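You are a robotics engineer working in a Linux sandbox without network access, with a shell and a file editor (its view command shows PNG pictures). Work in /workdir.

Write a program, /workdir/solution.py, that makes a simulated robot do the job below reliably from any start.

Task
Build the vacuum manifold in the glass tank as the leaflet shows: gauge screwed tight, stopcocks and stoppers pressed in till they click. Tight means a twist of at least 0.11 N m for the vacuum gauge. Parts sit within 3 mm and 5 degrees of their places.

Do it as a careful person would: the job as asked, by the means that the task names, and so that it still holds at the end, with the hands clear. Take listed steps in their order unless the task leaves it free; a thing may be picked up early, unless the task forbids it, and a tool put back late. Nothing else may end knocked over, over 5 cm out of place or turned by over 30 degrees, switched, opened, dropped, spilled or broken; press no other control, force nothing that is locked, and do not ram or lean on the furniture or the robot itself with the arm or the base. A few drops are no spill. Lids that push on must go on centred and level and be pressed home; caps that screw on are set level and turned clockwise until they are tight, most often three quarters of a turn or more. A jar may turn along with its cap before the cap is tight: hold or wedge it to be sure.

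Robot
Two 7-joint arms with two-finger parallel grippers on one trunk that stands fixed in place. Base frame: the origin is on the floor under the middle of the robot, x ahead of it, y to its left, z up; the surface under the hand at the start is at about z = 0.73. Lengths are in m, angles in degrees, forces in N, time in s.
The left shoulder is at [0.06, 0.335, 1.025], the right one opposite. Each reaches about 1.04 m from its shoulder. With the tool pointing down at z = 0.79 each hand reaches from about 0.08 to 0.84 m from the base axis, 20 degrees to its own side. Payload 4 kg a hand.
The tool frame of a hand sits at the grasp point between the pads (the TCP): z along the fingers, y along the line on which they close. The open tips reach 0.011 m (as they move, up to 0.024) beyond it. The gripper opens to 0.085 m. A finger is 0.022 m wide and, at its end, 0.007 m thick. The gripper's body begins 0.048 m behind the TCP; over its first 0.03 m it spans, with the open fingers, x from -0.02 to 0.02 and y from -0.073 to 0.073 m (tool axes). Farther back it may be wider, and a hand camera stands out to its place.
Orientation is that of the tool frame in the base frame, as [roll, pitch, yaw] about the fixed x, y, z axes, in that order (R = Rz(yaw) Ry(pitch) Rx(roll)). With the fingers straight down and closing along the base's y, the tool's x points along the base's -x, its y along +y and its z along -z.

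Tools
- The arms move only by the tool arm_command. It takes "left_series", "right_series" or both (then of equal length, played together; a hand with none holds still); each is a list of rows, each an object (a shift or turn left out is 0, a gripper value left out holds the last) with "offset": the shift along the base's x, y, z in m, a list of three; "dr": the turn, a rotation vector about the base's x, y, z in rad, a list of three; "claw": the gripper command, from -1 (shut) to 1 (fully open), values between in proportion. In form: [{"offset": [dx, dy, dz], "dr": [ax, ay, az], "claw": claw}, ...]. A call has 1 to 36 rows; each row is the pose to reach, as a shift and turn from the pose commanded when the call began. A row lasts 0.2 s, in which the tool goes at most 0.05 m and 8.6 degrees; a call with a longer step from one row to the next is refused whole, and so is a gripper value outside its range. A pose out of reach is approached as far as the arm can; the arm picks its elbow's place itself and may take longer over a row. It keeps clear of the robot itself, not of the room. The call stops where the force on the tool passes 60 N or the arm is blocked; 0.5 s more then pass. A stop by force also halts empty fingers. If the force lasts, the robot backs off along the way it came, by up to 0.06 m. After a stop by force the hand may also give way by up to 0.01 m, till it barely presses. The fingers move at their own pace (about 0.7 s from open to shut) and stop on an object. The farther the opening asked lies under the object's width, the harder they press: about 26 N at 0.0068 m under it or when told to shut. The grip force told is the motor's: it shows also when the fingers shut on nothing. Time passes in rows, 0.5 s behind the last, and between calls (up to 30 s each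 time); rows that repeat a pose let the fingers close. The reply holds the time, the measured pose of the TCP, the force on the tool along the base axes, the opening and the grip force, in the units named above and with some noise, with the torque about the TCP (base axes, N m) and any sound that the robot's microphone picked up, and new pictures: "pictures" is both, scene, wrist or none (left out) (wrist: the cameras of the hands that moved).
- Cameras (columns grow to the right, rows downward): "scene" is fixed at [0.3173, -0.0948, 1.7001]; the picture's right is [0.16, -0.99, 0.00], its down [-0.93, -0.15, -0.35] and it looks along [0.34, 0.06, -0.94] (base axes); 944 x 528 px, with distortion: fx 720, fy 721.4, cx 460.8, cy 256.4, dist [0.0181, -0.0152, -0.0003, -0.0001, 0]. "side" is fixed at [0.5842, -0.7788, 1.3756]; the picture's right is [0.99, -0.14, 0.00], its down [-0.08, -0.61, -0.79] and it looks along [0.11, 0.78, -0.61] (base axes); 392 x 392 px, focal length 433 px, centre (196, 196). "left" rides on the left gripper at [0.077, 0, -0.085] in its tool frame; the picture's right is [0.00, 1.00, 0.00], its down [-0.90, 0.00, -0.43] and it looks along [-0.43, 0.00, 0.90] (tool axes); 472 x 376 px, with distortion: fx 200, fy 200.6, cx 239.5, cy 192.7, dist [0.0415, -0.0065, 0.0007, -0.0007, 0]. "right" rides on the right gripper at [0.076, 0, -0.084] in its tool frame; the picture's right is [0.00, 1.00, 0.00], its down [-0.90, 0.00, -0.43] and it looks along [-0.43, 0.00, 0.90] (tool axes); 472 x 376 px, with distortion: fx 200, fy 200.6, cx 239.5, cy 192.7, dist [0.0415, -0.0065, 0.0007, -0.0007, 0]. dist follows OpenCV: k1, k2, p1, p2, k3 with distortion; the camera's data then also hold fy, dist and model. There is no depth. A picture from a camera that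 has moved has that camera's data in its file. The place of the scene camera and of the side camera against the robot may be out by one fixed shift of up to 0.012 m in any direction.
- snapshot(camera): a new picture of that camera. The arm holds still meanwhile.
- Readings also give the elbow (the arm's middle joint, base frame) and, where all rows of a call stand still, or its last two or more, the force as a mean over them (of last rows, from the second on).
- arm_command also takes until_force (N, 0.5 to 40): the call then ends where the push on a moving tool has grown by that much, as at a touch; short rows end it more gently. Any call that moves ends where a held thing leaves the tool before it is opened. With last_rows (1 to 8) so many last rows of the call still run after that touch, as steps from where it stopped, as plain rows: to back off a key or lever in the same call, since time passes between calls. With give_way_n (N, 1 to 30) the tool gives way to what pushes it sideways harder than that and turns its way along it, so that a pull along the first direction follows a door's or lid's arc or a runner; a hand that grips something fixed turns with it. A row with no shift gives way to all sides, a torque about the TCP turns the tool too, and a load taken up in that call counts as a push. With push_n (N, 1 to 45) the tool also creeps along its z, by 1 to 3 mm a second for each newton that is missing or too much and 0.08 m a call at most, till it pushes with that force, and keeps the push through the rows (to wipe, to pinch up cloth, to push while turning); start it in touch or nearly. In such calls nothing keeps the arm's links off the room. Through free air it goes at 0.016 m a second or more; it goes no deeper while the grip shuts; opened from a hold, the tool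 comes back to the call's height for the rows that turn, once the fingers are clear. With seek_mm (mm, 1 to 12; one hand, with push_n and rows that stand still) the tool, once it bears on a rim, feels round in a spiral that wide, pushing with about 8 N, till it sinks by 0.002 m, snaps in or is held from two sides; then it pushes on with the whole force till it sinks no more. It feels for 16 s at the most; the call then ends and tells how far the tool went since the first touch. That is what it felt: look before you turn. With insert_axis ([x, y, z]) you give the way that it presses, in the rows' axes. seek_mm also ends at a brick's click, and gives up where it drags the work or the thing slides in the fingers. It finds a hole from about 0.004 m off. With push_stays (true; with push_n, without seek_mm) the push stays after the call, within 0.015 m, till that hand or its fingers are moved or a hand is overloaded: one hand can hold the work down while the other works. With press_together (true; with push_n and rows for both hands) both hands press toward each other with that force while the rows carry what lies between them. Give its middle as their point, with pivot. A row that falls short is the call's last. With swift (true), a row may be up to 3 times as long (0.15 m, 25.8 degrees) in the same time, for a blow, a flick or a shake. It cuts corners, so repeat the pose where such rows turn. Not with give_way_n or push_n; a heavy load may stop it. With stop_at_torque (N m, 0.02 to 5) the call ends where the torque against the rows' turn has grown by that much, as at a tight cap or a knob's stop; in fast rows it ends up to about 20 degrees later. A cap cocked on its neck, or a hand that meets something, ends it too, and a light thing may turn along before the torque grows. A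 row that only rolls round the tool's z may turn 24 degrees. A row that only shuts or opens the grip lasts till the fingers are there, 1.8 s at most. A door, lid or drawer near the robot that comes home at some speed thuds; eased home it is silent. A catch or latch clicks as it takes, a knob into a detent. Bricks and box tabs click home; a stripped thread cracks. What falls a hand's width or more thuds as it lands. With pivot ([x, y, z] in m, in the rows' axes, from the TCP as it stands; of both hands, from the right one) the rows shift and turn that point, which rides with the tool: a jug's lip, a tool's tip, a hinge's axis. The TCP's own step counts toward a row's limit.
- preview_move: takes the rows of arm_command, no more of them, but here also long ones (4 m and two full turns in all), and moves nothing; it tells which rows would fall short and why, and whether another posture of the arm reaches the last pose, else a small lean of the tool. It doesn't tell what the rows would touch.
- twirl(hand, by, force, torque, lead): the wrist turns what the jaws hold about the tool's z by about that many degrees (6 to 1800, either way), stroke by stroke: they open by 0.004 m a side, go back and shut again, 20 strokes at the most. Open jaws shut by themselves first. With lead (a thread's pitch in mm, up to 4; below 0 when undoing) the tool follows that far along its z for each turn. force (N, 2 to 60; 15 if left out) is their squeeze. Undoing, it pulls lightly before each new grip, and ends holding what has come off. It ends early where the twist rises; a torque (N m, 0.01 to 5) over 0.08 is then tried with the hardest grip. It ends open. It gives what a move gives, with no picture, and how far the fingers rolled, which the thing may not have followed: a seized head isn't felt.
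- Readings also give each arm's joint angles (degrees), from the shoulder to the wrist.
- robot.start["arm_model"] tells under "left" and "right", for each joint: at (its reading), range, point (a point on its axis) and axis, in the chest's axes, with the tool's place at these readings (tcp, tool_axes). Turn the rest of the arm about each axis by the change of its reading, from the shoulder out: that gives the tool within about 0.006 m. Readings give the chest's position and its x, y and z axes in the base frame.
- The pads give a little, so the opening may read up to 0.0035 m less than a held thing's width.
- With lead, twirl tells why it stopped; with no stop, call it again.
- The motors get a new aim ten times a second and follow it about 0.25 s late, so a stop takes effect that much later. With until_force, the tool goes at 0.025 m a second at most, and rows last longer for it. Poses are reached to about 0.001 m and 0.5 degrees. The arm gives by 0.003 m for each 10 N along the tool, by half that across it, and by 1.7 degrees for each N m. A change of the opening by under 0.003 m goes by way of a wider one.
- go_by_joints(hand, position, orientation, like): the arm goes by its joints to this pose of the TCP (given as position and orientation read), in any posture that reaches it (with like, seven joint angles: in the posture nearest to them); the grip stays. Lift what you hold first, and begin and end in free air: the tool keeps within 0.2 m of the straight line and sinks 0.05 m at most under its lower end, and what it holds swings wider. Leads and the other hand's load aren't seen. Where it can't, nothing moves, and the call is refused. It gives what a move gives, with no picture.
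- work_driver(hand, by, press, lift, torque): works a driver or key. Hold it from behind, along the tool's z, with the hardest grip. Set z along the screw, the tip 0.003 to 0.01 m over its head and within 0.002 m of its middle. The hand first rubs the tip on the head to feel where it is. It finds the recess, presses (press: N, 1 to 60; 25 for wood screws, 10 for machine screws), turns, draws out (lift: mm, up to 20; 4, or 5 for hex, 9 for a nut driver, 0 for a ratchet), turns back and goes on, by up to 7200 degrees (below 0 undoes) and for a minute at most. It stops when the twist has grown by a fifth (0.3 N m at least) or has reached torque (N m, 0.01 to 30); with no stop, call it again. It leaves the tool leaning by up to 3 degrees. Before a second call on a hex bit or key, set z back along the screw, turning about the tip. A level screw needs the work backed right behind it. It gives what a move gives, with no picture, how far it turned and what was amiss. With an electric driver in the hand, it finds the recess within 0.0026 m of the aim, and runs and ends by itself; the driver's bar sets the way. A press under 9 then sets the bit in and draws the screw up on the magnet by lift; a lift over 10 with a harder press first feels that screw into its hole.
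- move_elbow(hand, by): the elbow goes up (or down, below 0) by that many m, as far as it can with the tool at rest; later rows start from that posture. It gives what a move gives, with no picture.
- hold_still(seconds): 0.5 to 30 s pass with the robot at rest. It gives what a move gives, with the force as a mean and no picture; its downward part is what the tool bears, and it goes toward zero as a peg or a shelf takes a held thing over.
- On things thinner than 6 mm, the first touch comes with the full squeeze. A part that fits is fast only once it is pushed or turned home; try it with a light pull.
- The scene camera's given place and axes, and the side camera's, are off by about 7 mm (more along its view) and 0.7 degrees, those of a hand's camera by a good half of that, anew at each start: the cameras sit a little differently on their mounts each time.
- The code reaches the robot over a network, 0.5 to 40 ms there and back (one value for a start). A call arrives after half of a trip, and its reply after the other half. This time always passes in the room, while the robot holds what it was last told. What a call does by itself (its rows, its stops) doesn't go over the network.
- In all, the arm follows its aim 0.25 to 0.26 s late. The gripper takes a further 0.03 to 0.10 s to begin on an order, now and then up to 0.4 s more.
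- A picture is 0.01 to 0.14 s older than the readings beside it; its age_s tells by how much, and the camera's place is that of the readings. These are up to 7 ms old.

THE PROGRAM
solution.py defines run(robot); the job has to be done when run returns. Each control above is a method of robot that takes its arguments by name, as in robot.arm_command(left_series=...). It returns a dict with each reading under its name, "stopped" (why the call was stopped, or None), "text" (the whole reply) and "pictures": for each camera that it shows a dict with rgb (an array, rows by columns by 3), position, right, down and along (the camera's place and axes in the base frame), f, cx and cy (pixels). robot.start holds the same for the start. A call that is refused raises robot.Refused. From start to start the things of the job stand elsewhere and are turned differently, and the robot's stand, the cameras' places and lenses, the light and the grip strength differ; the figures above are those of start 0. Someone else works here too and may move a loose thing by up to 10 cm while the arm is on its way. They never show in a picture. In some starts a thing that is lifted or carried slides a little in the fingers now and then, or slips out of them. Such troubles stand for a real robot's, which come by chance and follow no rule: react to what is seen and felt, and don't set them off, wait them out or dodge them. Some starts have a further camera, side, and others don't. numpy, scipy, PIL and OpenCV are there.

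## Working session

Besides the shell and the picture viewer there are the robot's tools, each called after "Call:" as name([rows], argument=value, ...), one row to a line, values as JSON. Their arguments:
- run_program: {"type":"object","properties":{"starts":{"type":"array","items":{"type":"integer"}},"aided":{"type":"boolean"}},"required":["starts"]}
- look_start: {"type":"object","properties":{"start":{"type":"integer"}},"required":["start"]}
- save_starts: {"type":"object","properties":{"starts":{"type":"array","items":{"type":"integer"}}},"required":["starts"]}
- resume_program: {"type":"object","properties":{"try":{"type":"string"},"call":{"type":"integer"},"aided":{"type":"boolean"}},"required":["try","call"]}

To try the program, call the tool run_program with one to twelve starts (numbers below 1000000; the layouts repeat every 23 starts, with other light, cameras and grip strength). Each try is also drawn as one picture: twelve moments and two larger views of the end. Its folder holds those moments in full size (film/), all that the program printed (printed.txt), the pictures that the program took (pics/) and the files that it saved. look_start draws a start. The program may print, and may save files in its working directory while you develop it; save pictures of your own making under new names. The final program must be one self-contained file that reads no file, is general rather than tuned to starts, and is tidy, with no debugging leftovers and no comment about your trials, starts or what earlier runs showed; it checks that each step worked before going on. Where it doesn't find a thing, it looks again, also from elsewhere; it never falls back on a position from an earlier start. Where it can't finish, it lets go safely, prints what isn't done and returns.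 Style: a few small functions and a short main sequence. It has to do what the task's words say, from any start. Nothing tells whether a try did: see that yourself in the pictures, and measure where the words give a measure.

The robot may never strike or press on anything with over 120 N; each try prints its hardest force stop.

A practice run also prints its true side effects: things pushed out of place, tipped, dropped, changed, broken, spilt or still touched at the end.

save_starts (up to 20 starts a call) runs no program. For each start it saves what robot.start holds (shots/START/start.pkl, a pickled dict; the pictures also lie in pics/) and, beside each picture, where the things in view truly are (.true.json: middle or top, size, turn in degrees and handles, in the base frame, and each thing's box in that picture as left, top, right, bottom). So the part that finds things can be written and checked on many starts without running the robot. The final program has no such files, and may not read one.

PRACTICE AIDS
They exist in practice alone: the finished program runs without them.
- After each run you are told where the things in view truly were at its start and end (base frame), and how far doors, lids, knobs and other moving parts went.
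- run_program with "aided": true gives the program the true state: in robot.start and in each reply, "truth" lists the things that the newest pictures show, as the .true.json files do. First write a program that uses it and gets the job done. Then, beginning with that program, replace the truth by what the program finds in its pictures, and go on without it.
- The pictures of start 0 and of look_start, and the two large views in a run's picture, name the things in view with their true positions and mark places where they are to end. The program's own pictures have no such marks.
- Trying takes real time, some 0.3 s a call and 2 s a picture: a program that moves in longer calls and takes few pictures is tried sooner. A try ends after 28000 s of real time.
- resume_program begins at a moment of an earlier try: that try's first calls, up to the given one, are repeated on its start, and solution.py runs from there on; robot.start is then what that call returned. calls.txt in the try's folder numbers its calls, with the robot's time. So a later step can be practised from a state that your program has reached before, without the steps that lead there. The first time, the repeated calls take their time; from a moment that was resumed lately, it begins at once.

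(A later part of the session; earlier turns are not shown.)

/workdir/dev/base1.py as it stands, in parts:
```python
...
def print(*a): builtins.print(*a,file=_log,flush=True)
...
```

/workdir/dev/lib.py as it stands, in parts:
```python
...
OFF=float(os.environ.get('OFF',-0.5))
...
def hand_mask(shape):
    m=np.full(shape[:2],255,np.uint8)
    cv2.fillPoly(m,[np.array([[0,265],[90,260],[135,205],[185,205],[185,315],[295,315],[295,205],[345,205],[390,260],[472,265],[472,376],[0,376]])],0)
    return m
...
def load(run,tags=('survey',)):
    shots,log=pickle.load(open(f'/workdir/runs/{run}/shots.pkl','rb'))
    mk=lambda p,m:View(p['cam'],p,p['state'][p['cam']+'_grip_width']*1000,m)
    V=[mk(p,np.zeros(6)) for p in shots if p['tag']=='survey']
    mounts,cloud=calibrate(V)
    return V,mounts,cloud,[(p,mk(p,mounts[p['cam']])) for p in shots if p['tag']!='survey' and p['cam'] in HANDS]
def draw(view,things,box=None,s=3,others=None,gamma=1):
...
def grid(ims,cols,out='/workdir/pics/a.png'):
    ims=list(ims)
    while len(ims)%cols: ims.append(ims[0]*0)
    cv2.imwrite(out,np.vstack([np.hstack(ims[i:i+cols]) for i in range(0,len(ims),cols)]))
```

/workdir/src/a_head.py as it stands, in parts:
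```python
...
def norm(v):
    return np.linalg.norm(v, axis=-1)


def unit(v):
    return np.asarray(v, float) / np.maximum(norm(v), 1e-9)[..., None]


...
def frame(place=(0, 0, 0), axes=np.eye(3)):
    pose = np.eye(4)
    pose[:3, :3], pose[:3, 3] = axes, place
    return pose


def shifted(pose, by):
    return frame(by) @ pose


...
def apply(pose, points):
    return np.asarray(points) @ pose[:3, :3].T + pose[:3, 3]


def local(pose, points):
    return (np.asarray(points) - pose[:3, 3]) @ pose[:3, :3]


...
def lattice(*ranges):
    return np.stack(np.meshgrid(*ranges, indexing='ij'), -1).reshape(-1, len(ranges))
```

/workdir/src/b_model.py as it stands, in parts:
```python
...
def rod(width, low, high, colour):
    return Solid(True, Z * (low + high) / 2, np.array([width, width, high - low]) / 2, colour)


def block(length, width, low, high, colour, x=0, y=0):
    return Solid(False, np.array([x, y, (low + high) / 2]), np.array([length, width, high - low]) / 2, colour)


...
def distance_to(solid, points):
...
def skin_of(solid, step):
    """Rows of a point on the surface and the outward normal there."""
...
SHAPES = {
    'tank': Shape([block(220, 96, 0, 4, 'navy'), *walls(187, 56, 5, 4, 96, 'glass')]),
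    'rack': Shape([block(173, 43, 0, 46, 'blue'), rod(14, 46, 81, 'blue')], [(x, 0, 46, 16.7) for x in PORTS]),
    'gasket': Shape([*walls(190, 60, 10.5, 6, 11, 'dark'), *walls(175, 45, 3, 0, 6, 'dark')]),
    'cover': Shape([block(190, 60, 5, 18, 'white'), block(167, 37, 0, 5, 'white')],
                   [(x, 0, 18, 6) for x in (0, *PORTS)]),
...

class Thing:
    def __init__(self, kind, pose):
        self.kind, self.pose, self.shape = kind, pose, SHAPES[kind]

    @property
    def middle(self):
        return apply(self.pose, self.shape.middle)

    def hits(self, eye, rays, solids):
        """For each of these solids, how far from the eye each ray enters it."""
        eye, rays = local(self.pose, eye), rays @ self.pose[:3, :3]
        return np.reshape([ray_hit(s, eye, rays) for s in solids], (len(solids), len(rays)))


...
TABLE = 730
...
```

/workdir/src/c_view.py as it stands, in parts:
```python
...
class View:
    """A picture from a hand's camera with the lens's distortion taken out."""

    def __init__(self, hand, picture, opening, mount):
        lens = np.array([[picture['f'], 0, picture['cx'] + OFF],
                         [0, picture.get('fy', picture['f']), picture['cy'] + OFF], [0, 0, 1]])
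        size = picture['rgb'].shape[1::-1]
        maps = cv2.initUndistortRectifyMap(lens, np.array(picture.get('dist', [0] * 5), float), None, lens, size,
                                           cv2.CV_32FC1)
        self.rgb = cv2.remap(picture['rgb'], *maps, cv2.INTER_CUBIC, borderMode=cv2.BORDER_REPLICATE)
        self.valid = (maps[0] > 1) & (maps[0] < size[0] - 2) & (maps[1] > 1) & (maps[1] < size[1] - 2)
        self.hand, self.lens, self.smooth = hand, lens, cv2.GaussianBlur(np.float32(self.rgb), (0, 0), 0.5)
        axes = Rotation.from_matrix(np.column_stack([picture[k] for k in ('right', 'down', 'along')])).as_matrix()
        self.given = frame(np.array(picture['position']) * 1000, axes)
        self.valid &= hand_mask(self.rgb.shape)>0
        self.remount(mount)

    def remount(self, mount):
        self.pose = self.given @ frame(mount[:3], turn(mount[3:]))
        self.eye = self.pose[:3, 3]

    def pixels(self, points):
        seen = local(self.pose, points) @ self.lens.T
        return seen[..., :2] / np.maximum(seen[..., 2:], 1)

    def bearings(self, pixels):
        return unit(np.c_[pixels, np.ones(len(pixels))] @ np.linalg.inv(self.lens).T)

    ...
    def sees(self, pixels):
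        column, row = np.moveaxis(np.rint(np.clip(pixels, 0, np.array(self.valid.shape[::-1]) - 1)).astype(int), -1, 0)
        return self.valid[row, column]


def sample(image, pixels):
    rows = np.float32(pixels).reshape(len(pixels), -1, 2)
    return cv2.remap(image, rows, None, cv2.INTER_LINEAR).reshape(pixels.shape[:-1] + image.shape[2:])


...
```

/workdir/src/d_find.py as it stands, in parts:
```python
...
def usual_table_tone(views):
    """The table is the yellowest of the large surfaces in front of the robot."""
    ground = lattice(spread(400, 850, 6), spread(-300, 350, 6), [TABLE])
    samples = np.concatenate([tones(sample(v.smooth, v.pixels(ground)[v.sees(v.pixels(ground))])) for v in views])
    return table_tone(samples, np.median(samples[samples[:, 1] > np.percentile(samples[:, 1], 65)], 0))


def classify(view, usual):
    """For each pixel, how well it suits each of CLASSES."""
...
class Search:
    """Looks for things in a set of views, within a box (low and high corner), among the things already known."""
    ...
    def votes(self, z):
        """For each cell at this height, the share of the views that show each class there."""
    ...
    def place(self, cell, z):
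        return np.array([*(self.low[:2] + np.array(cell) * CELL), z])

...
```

```bash
cd /workdir; python3 - <<'E'
import re
s=open('src/b_model.py').read()
s=s.replace('''class Thing:
    def __init__(self, kind, pose):
        self.kind, self.pose, self.shape = kind, pose, SHAPES[kind]
''','''class Hull:
    """A shape that is only ever in the way: its solids and points on them."""
    small = False

    def __init__(self, solids, steps):
        self.solids = self.opaque = solids
        skin = np.array([point for s, step in zip(solids, steps) for point, _ in skin_of(s, step)])
        self.skin = np.unique(skin[np.min([distance_to(s, skin) for s in solids], 0) > -0.1].round(1), axis=0)
        self.middle = (self.skin.min(0) + self.skin.max(0)) / 2
        self.radius = norm(self.skin - self.middle).max()


CAMERA = frame((77, 0, -85), np.array([[0, 1, 0], [-0.9026, 0, -0.4306], [-0.4306, 0, 0.9026]]).T)


def fingertip(opening):
    """How far the tips reach beyond the tool's origin."""
    return np.sqrt(57.5 ** 2 - (opening / 2 - 5.7) ** 2) - 33


@functools.cache
def hand_shape(opening):
    tip = fingertip(opening)
    fingers = [block(width, thick, tip - 38, tip - back, 'hand', y=side * (opening + thick) / 2)
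               for width, thick, back in ((22, 7.5, 0), (16, 12, 5), (28, 22, 25)) for side in (-1, 1)]
    body = [block(40, opening + 66, tip - 60, tip - 36, 'hand'), block(40, max(128, opening + 62), -101, tip - 55, 'hand'),
            block(24, 40, -120, -79, 'hand', x=-47), block(39, 30, -115, -80, 'hand', x=81.5),
            block(88, 92, -166, -141, 'hand', x=44), rod(76, -141, -95, 'hand'), rod(94, -360, -141, 'hand')]
    return Hull(fingers + body, [4] * 6 + [8] + [10] * 3 + [14, 14, 20])


class Thing:
    def __init__(self, kind, pose, shape=None):
        self.kind, self.pose, self.shape = kind, pose, shape or SHAPES[kind]

    @property
    def skin(self):
        return apply(self.pose, self.shape.skin)
''')
open('src/b_model.py','w').write(s)
s=open('src/c_view.py').read()
s=s.replace("picture['cx'] + OFF","picture['cx'] - 0.5").replace("picture['cy'] + OFF","picture['cy'] - 0.5")
s=s.replace('''        self.valid &= hand_mask(self.rgb.shape)>0
        self.remount(mount)
''','''        self.remount(mount)
        self.valid &= ~self.fingers(round(opening))

    def fingers(self, opening):
        """The pixels that the hand itself may cover."""
        corners = lattice(*[(-1, 1)] * 3)
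        mask = np.zeros(self.valid.shape, np.uint8)
        for solid in hand_shape(opening).solids[:8]:
            seen = local(CAMERA, solid.middle + corners * solid.half) @ self.lens.T
            cv2.fillConvexPoly(mask, cv2.convexHull(np.int32(seen[:, :2] / seen[:, 2:])), 1)
        return cv2.dilate(mask, np.ones((9, 9))) > 0
''')
open('src/c_view.py','w').write(s)
s=open('dev/lib.py').read()
s=re.sub(r"OFF=.*\n","",s,1); s=re.sub(r"def hand_mask.*?return m\n","",s,1,flags=re.S)
open('dev/lib.py','w').write(s)
E
cat > dev/t13.py <<'E'
from lib import *
t=time.time(); print(len(hand_shape(40).skin),time.time()-t)
V,m,cloud,O=load('007_start6')
print([(p['tag'],p['state'][p['cam']+'_grip_width']) for p,v in O])
ims=[]
for v in [V[0]]+[v for p,v in O if p['tag'] in('pre','held')][:5]:
    im=(255*(v.rgb[...,::-1]/255.)**0.7).astype(np.uint8).copy(); c,_=cv2.findContours(np.uint8(v.valid),cv2.RETR_LIST,cv2.CHAIN_APPROX_NONE); cv2.drawContours(im,c,-1,(0,0,255),1); ims.append(im)
grid(ims,3)
E
cd dev; python3 t13.py
```

```text
1674 0.009481430053710938
[('pre', 0.0404), ('at', 0.0404), ('shut', 0.0178), ('held', 0.0178), ('show', 0.0855), ('show', 0.0855), ('released', 0.0404), ('pre', 0.0404), ('at', 0.0404), ('shut', 0.0153), ('held', 0.0153), ('show', 0.0855), ('show', 0.0855), ('released', 0.04), ('pre', 0.06), ('at', 0.06), ('shut', 0.0376), ('held', 0.0376), ('show', 0.0855), ('show', 0.0855), ('released', 0.0604), ('pre', 0.0402), ('at', 0.0402), ('shut', 0.0191), ('held', 0.0191), ('show', 0.0604), ('show', 0.0604), ('released', 0.0402)]<stdin>:64: DeprecationWarning: 'count' is passed as positional argument
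```

View /workdir/pics/a.png

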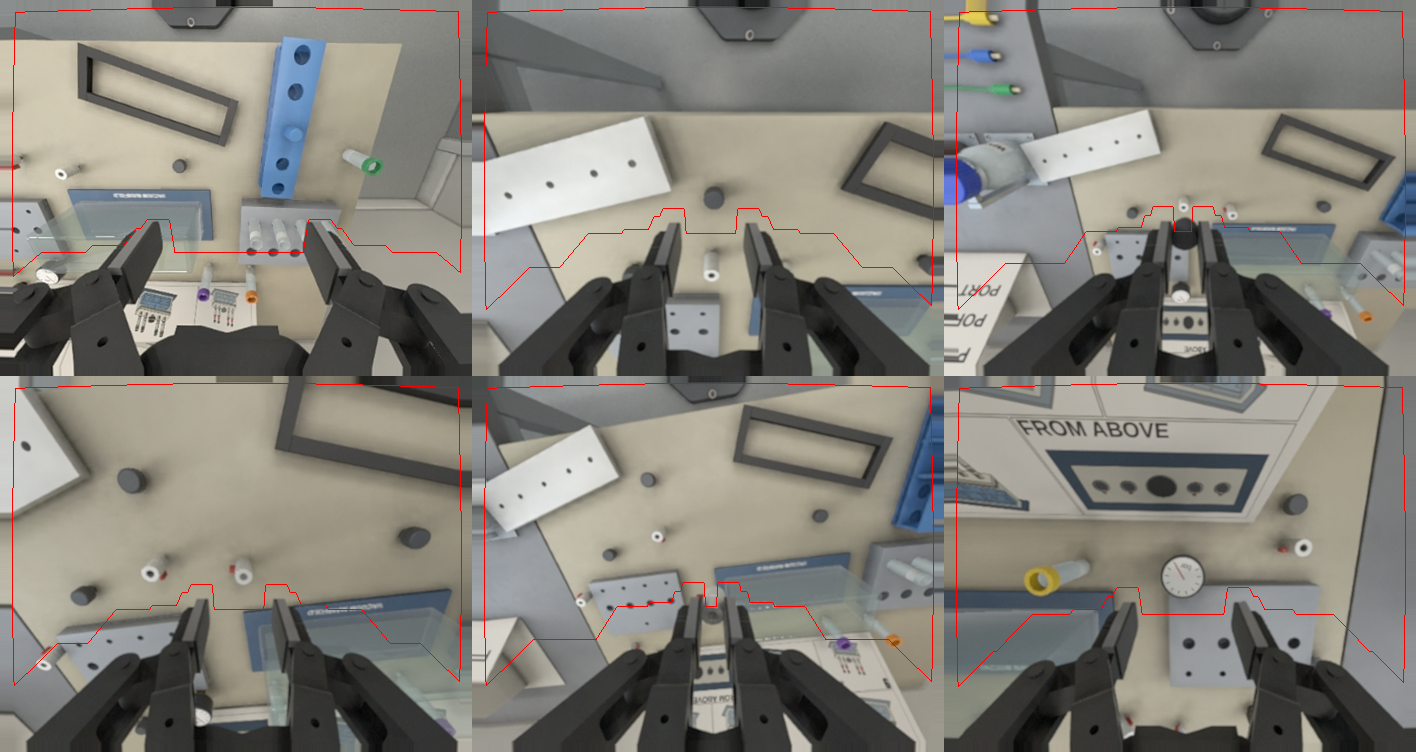

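```bash
cd /workdir; python3 - <<'E'
import re
s=open('src/c_view.py').read()
a=s.index('    def fingers'); b=s.index('    def remount')
s=s[:a]+'''    def fingers(self, opening):
        """The pixels that the hand itself may cover."""
        tip, half = fingertip(opening), opening / 2
        pad = [(11, half, tip), (11, half + 8, tip), (-11, half, tip), (11, half, tip - 38), (11, half + 14, tip - 25)]
        links = [(12, half + 1, tip - 36), (14, half + 24, tip - 28), (14, 80, -48), (14, 80, -80), (20, 9, -62)]
        palm = [(20, 0, -48), (20, 40, -48), (20, 40, -80), (20, 0, -80)]
        mask = np.zeros(self.valid.shape, np.uint8)
        for corners, side in itertools.product((pad, links, palm), (-1, 1)):
            seen = local(CAMERA, np.multiply(corners, [1, side, 1])) @ self.lens.T
            cv2.fillConvexPoly(mask, cv2.convexHull(np.int32(seen[:, :2] / seen[:, 2:])), 1)
        return cv2.dilate(mask, np.ones((7, 7))) > 0

'''+s[b:]
s=s.replace("self.fingers(round(opening))","self.fingers(opening)")
open('src/c_view.py','w').write(s)
E
cd dev; python3 t13.py >/dev/null
```

```text
(no output)
```

View /workdir/pics/a.png

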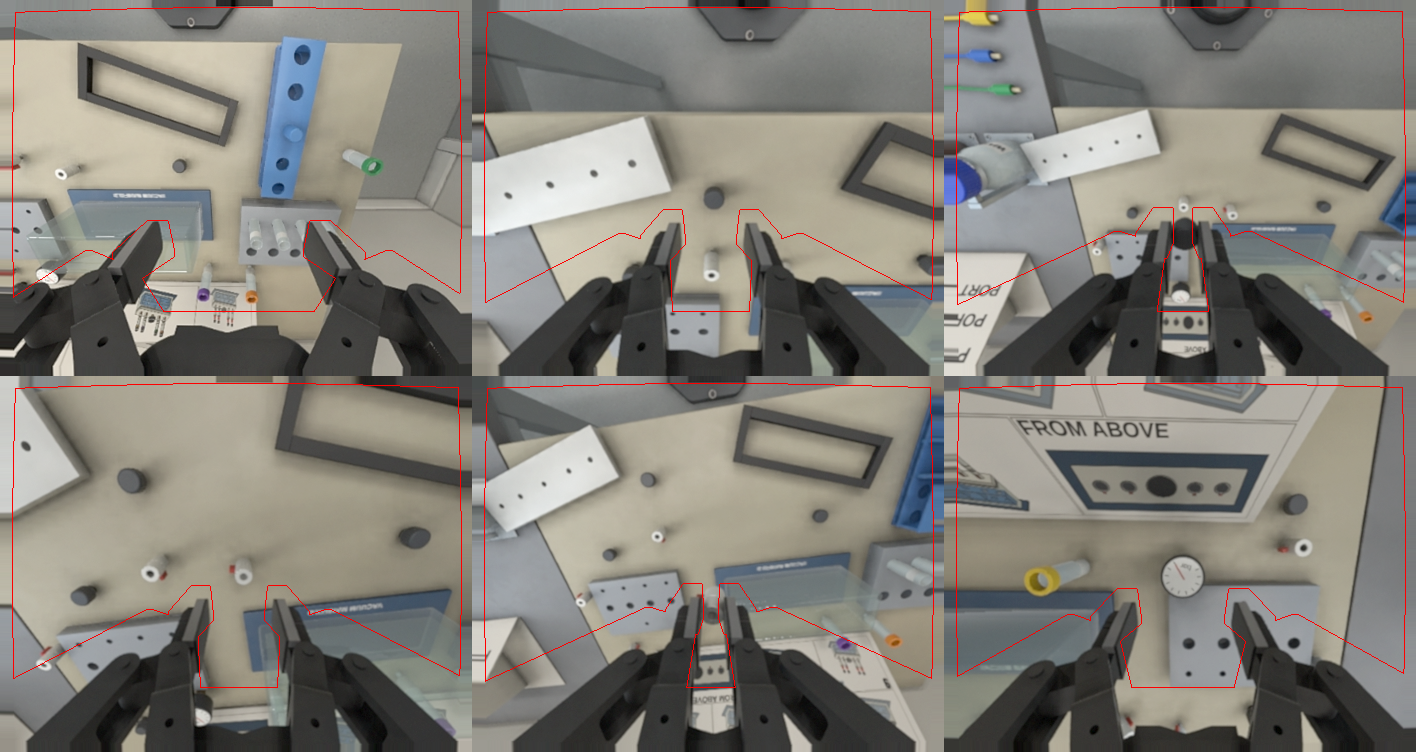

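```bash
cd /workdir; python3 - <<'E'
import re
s=open('src/c_view.py').read()
s=s.replace("def __init__(self, hand, picture, opening, mount):","def __init__(self, hand, picture, tool, opening, mount):")
s=s.replace("self.fingers(opening)","self.fingers(tool, opening)").replace("def fingers(self, opening)","def fingers(self, tool, opening)")
s=s.replace('''            seen = local(CAMERA, np.multiply(corners, [1, side, 1])) @ self.lens.T
            cv2.fillConvexPoly(mask, cv2.convexHull(np.int32(seen[:, :2] / seen[:, 2:])), 1)
        return cv2.dilate(mask, np.ones((7, 7))) > 0''','''            pixels = self.pixels(apply(tool, np.multiply(corners, [1, side, 1])))
            cv2.fillConvexPoly(mask, cv2.convexHull(np.int32(pixels)), 1)
        return cv2.dilate(mask, np.ones((5, 5))) > 0''')
open('src/c_view.py','w').write(s)
s=open('src/b_model.py').read()
s=re.sub(r"CAMERA = .*\n\n\n","",s)
open('src/b_model.py','w').write(s)
s=open('dev/lib.py').read()
s=s.replace("View(p['cam'],p,p['state']","View(p['cam'],p,frame(np.array(p['state'][p['cam']+'_position'])*1000,Rotation.from_euler('xyz',p['state'][p['cam']+'_orientation'],degrees=True).as_matrix()),p['state']")
s=s.replace("    return V,mounts","    V=[mk(p,mounts[p['cam']]) for p in shots if p['tag']=='survey']\n    return V,mounts")
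open('dev/lib.py','w').write(s)
E
cat > dev/t14.py <<'E'
from lib import *
def find_board(cloud):
    points=cloud[(cloud[:,2]>TABLE+15)&(cloud[:,2]<TABLE+400)&(norm(cloud[:,:2])<1200)]
    rng=np.random.default_rng(0); best=[]
    a,b,c=points[rng.integers(len(points),size=(3,600))]
    n=unit(np.cross(b-a,c-a)); n*=np.sign(n[:,2:])
    near=np.abs(np.einsum('kij,kj->ki',points-a[:,None],n))<4
    k=np.argmax(near.sum(1)*(n[:,2]>0.2)*(n[:,2]<0.75))
    P=points[near[k]]; m=P.mean(0); nn=np.linalg.svd(P-m,full_matrices=False)[2][2]; nn*=np.sign(nn[2])
    side=unit(np.cross(Z,nn)); up=np.cross(nn,side)
    pose=frame(m-up*(m[2]-TABLE)/up[2],np.column_stack([side,up,nn])); L=local(pose,P)
    print(len(points),len(P),'n',nn,'foot',pose[:3,3],'x',np.percentile(L[:,0],[0,0.5,2,98,99.5,100]),'up',np.percentile(L[:,1],[0,2,98,100]))
    return pose,L
ims=[]
for r in sys.argv[1:]:
    V,m,cloud,O=load(r); pose,L=find_board(cloud)
    G=lattice(np.arange(380,-20,-1),np.arange(-300,300),[0])[:,[1,0,2]]; W=apply(pose,G)
    acc=np.zeros((400,600,3)); cnt=np.zeros((400,600))
    for v in V:
        px=v.pixels(W).reshape(400,600,2); s=v.sees(px)&(local(v.pose,W)[:,2]>0).reshape(400,600); acc+=sample(v.smooth,px)*s[...,None]; cnt+=s
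    im=np.uint8(acc/np.maximum(cnt,1)[...,None])[...,::-1].copy()
    for l in L: cv2.circle(im,(int(l[0]+300),int(380-l[1])),1,(0,0,255),-1)
    ims.append(im)
grid(ims,3)
E
cd dev; python3 t14.py 006_start0 006_start3 006_start7 006_start18 006_start22 007_start6
```

```text
1283 1028 n [-0.86 -0.03  0.5 ] foot [786.54 -19.54 730.  ] x [-285.67 -178.22 -167.68  155.97  183.06  206.59] up [ 18.09  31.46 202.36 221.7 ]
1479 1187 n [-0.61 -0.62  0.5 ] foot [753.6 165.8 730. ] x [-177.29 -161.63 -150.88  199.47  213.06  213.57] up [ 17.72  21.55 173.48 212.26]
2254 1913 n [-0.86 -0.04  0.5 ] foot [778.35  27.18 730.  ] x [-197.33 -180.   -157.57  175.92  196.76  255.19] up [ 15.7   22.24 212.62 237.45]
1899 1509 n [-0.87  0.02  0.5 ] foot [793.01  13.75 730.  ] x [-327.55 -219.64 -199.54  139.23  146.7   159.66] up [ 17.17  21.11 208.07 235.69]
1728 1422 n [-0.61 -0.61  0.5 ] foot [734.17  97.27 730.  ] x [-170.68 -151.66 -141.03  207.19  218.86  260.34] up [ 17.25  20.84 177.58 216.48]
1295 933 n [-0.86  0.02  0.5 ] foot [796.43  -4.27 730.  ] x [-199.05 -186.5  -164.55  161.99  179.45  233.45] up [ 16.44  27.42 195.82 222.78]
```

View /workdir/pics/a.png

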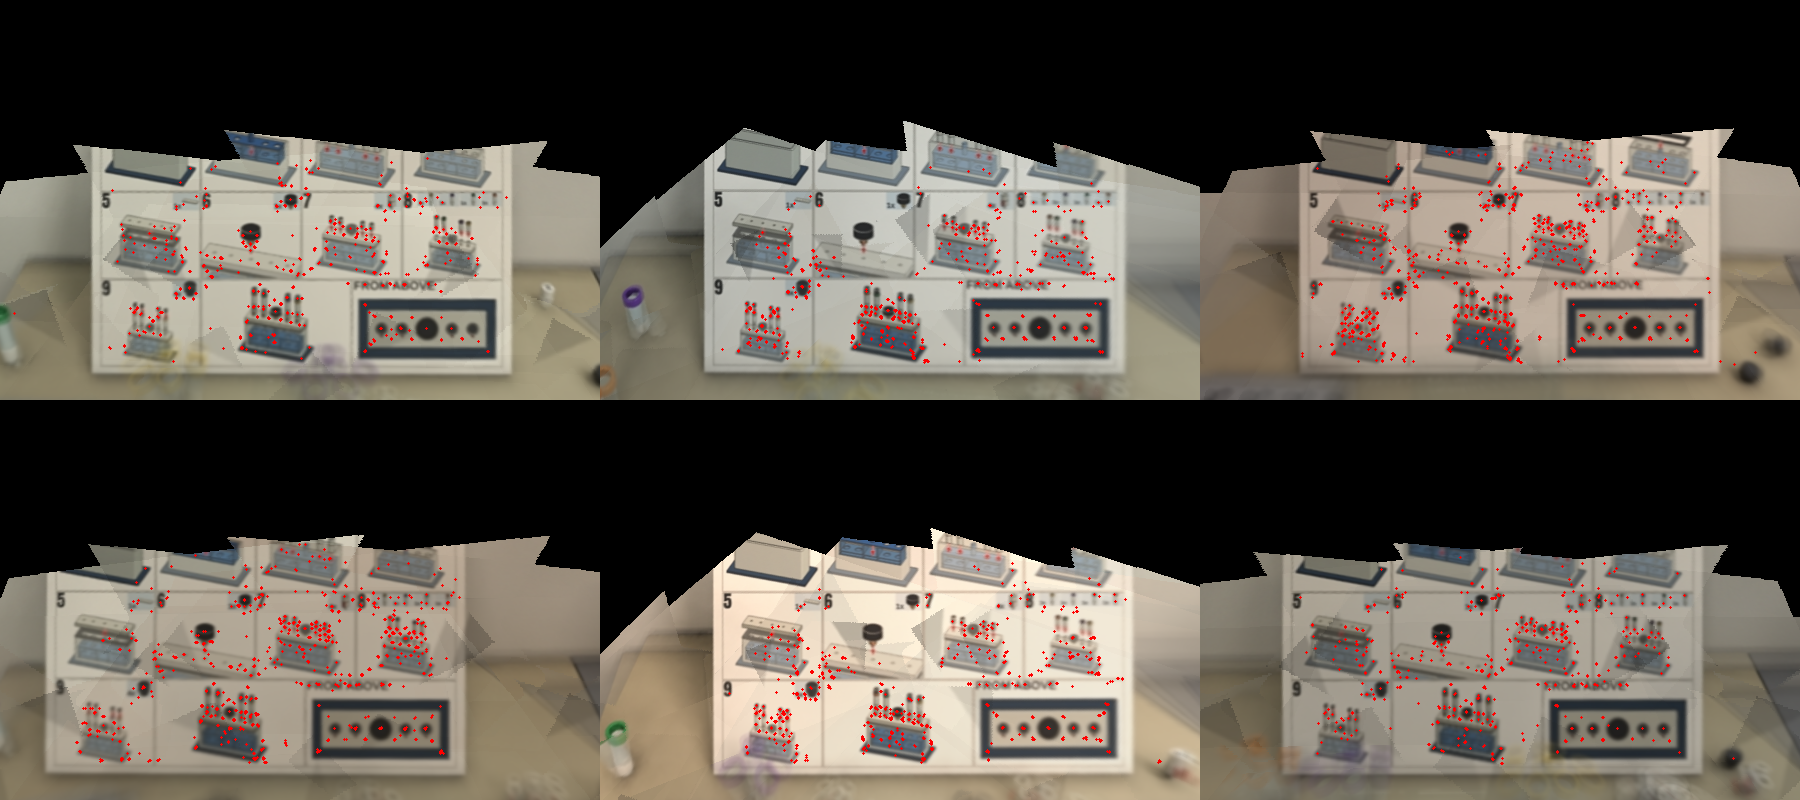

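```bash
cd /workdir; cat > src/e_room.py <<'E'

# ---------------------------------------------------------------- what is in the way

LEAFLET = Hull([Solid(False, np.array([0, 177, -3]), np.array([213, 173, 5]), 'white')], [4])
WORKSPACE = (180, -620), (1080, 680)


def shown(views, points, colour):
    """How far the views that see each of the points show this class of colour there."""
    seen = np.array([view.sees(view.pixels(points)) for view in views])
    values = np.array([sample(view.classes, view.pixels(points))[:, CLASSES.index(colour)] for view in views])
    return np.sum(values * seen, 0) / np.maximum(seen.sum(0), 1) / 255


def find_leaflet(views, cloud):
    """The leaning plane that holds the most features; its sides are where the table shows again."""
    points = cloud[(cloud[:, 2] > TABLE + 15) & (cloud[:, 2] < TABLE + 400) & (norm(cloud[:, :2]) < 1200)]
    a, b, c = points[np.random.default_rng(0).integers(len(points), size=(3, 600))]
    normals = unit(np.cross(b - a, c - a))
    near = np.abs(np.einsum('kij,kj->ki', points - a[:, None], normals)) < 4
    points = points[near[np.argmax(near.sum(1) * (np.abs(np.abs(normals[:, 2]) - 0.5) < 0.3))]]
    middle = points.mean(0)
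    normal = np.linalg.svd(points - middle, full_matrices=False)[2][2]
    across = unit(np.cross(Z, normal * np.sign(normal[2])))
    up = np.cross(normal * np.sign(normal[2]), across)
    pose = frame(middle - up * (middle[2] - TABLE) / up[2], np.column_stack([across, up, np.cross(across, up)]))
    steps = np.arange(-300, 301)
    table = shown(views, apply(pose, lattice(steps, [12], [0])), 'table')
    beside = np.convolve(table, np.r_[np.ones(25), -np.ones(25), np.zeros(370), -np.ones(25), np.ones(25)], 'same')
    return Thing('leaflet', shifted(pose, across * steps[240 + np.argmax(beside[240:-240])]), LEAFLET)


def table_outline(search):
    """Which of the search's cells lie over the table."""
    patches, count = ndimage.label(ndimage.binary_opening(search.votes(TABLE)[..., CLASSES.index('table')] > 0.6,
                                                         iterations=3))
    cells = np.argwhere(patches == 1 + np.argmax(np.bincount(patches.ravel())[1:]))
    return cv2.fillConvexPoly(np.zeros(search.size, np.uint8), cv2.convexHull(cells[:, ::-1]), 1) > 0


def find_clutter(search, table):
    """Points beside the table at which the views agree on something bright or coloured."""
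    beside, points = ~ndimage.binary_dilation(table, iterations=3), []
    for z in range(TABLE + 56, TABLE + 330, 14):
        filled = ndimage.binary_opening(search.votes(z)[..., CLASSES.index('other')] > 0.7, iterations=1)
        cells = np.argwhere(ndimage.binary_dilation(filled, iterations=3) & beside)
        points.append(np.c_[cells * CELL + search.low[:2], np.full(len(cells), z + 14)])
    return np.concatenate(points)


class Relief:
    """The height of what stands in each cell of the floor plan, grown sideways by each of MARGINS."""
    MARGINS, STEP, CORNER, SIZE = (0, 2, 4, 8, 14), 2, np.array([0, -800]), (620, 800)

    def __init__(self, points, floor=TABLE):
        heights = np.full(self.SIZE, floor, np.float32)
        np.maximum.at(heights, self.cells(points), np.float32(points[:, 2]))
        self.layers = {m: cv2.dilate(heights, np.uint8(norm(lattice(*[np.arange(-m, m + 1, self.STEP)] * 2)) < m + 1)
                                     .reshape(m + 1, -1)) for m in self.MARGINS}

    def cells(self, points):
        cells = np.clip(np.rint((points[..., :2] - self.CORNER) / self.STEP).astype(int), 0, np.subtract(self.SIZE, 1))
        return cells[..., 0], cells[..., 1]

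    def depth(self, points, margin):
        """How far the points would have to rise to pass over everything with this margin."""
        return np.max(self.layers[margin][self.cells(points)] - points[..., 2], -1)

    def room(self, points):
        """The widest of MARGINS with which the points can come straight down to where they are; else -1."""
        return next((m for m in self.MARGINS[::-1] if self.depth(points, m) < -1), -1)
E
cat > dev/t15.py <<'E'
from lib import *
ims=[]
for r in sys.argv[1:]:
    V,m,cloud,O=load(r)
    for h in HANDS:
        W=[v for v in V if v.hand==h]; u=usual_table_tone(W)
        for v in W: classify(v,u)
    t=time.time()
    L=find_leaflet(V,cloud); S=Search(V,*WORKSPACE,[L]); table=table_outline(S); C=find_clutter(S,table); t1=time.time()
    R=Relief(np.r_[C,L.skin]); print(L.pose[:3,3],len(C),t1-t,time.time()-t1)
    im=cv2.applyColorMap(np.uint8(np.clip((R.layers[2]-730)*0.75,0,255)),cv2.COLORMAP_JET)
    G=np.c_[lattice(np.arange(620)*2,np.arange(800)*2-800),np.full(620*800,TABLE)]
    acc=np.zeros((620,800,3)); cnt=np.zeros((620,800))
    for v in V:
        px=v.pixels(G).reshape(620,800,2); s=v.sees(px); acc+=sample(v.smooth,px)*s[...,None]; cnt+=s
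    bg=np.uint8(acc/np.maximum(cnt,1)[...,None])[...,::-1]
    im=np.where((R.layers[2]>731)[...,None],im//2+bg//2,bg).copy()
    for c in np.argwhere(table&~ndimage.binary_erosion(table)):
        i,j=R.cells(S.place(c,0)); im[i,j]=(0,0,255)
    ims.append(im[::-1,::-1][60:560,80:720])
grid(ims,3)
E
cd dev; python3 t15.py 006_start0 006_start3 006_start7 006_start18 006_start22 006_start14
```

```text
[786.61 -21.54 730.  ] 2076 1.135843276977539 0.009299278259277344
[763.54 155.94 730.  ] 5161 1.1149816513061523 0.007608652114868164
[778.69  19.18 730.  ] 5180 1.1256775856018066 0.007552385330200195
[794.22  58.73 730.  ] 558 1.141782522201538 0.007200002670288086
[750.39  80.96 730.  ] 5492 1.0667295455932617 0.007077217102050781
[788.41 -23.55 730.  ] 314 1.0824763774871826 0.007170915603637695
```

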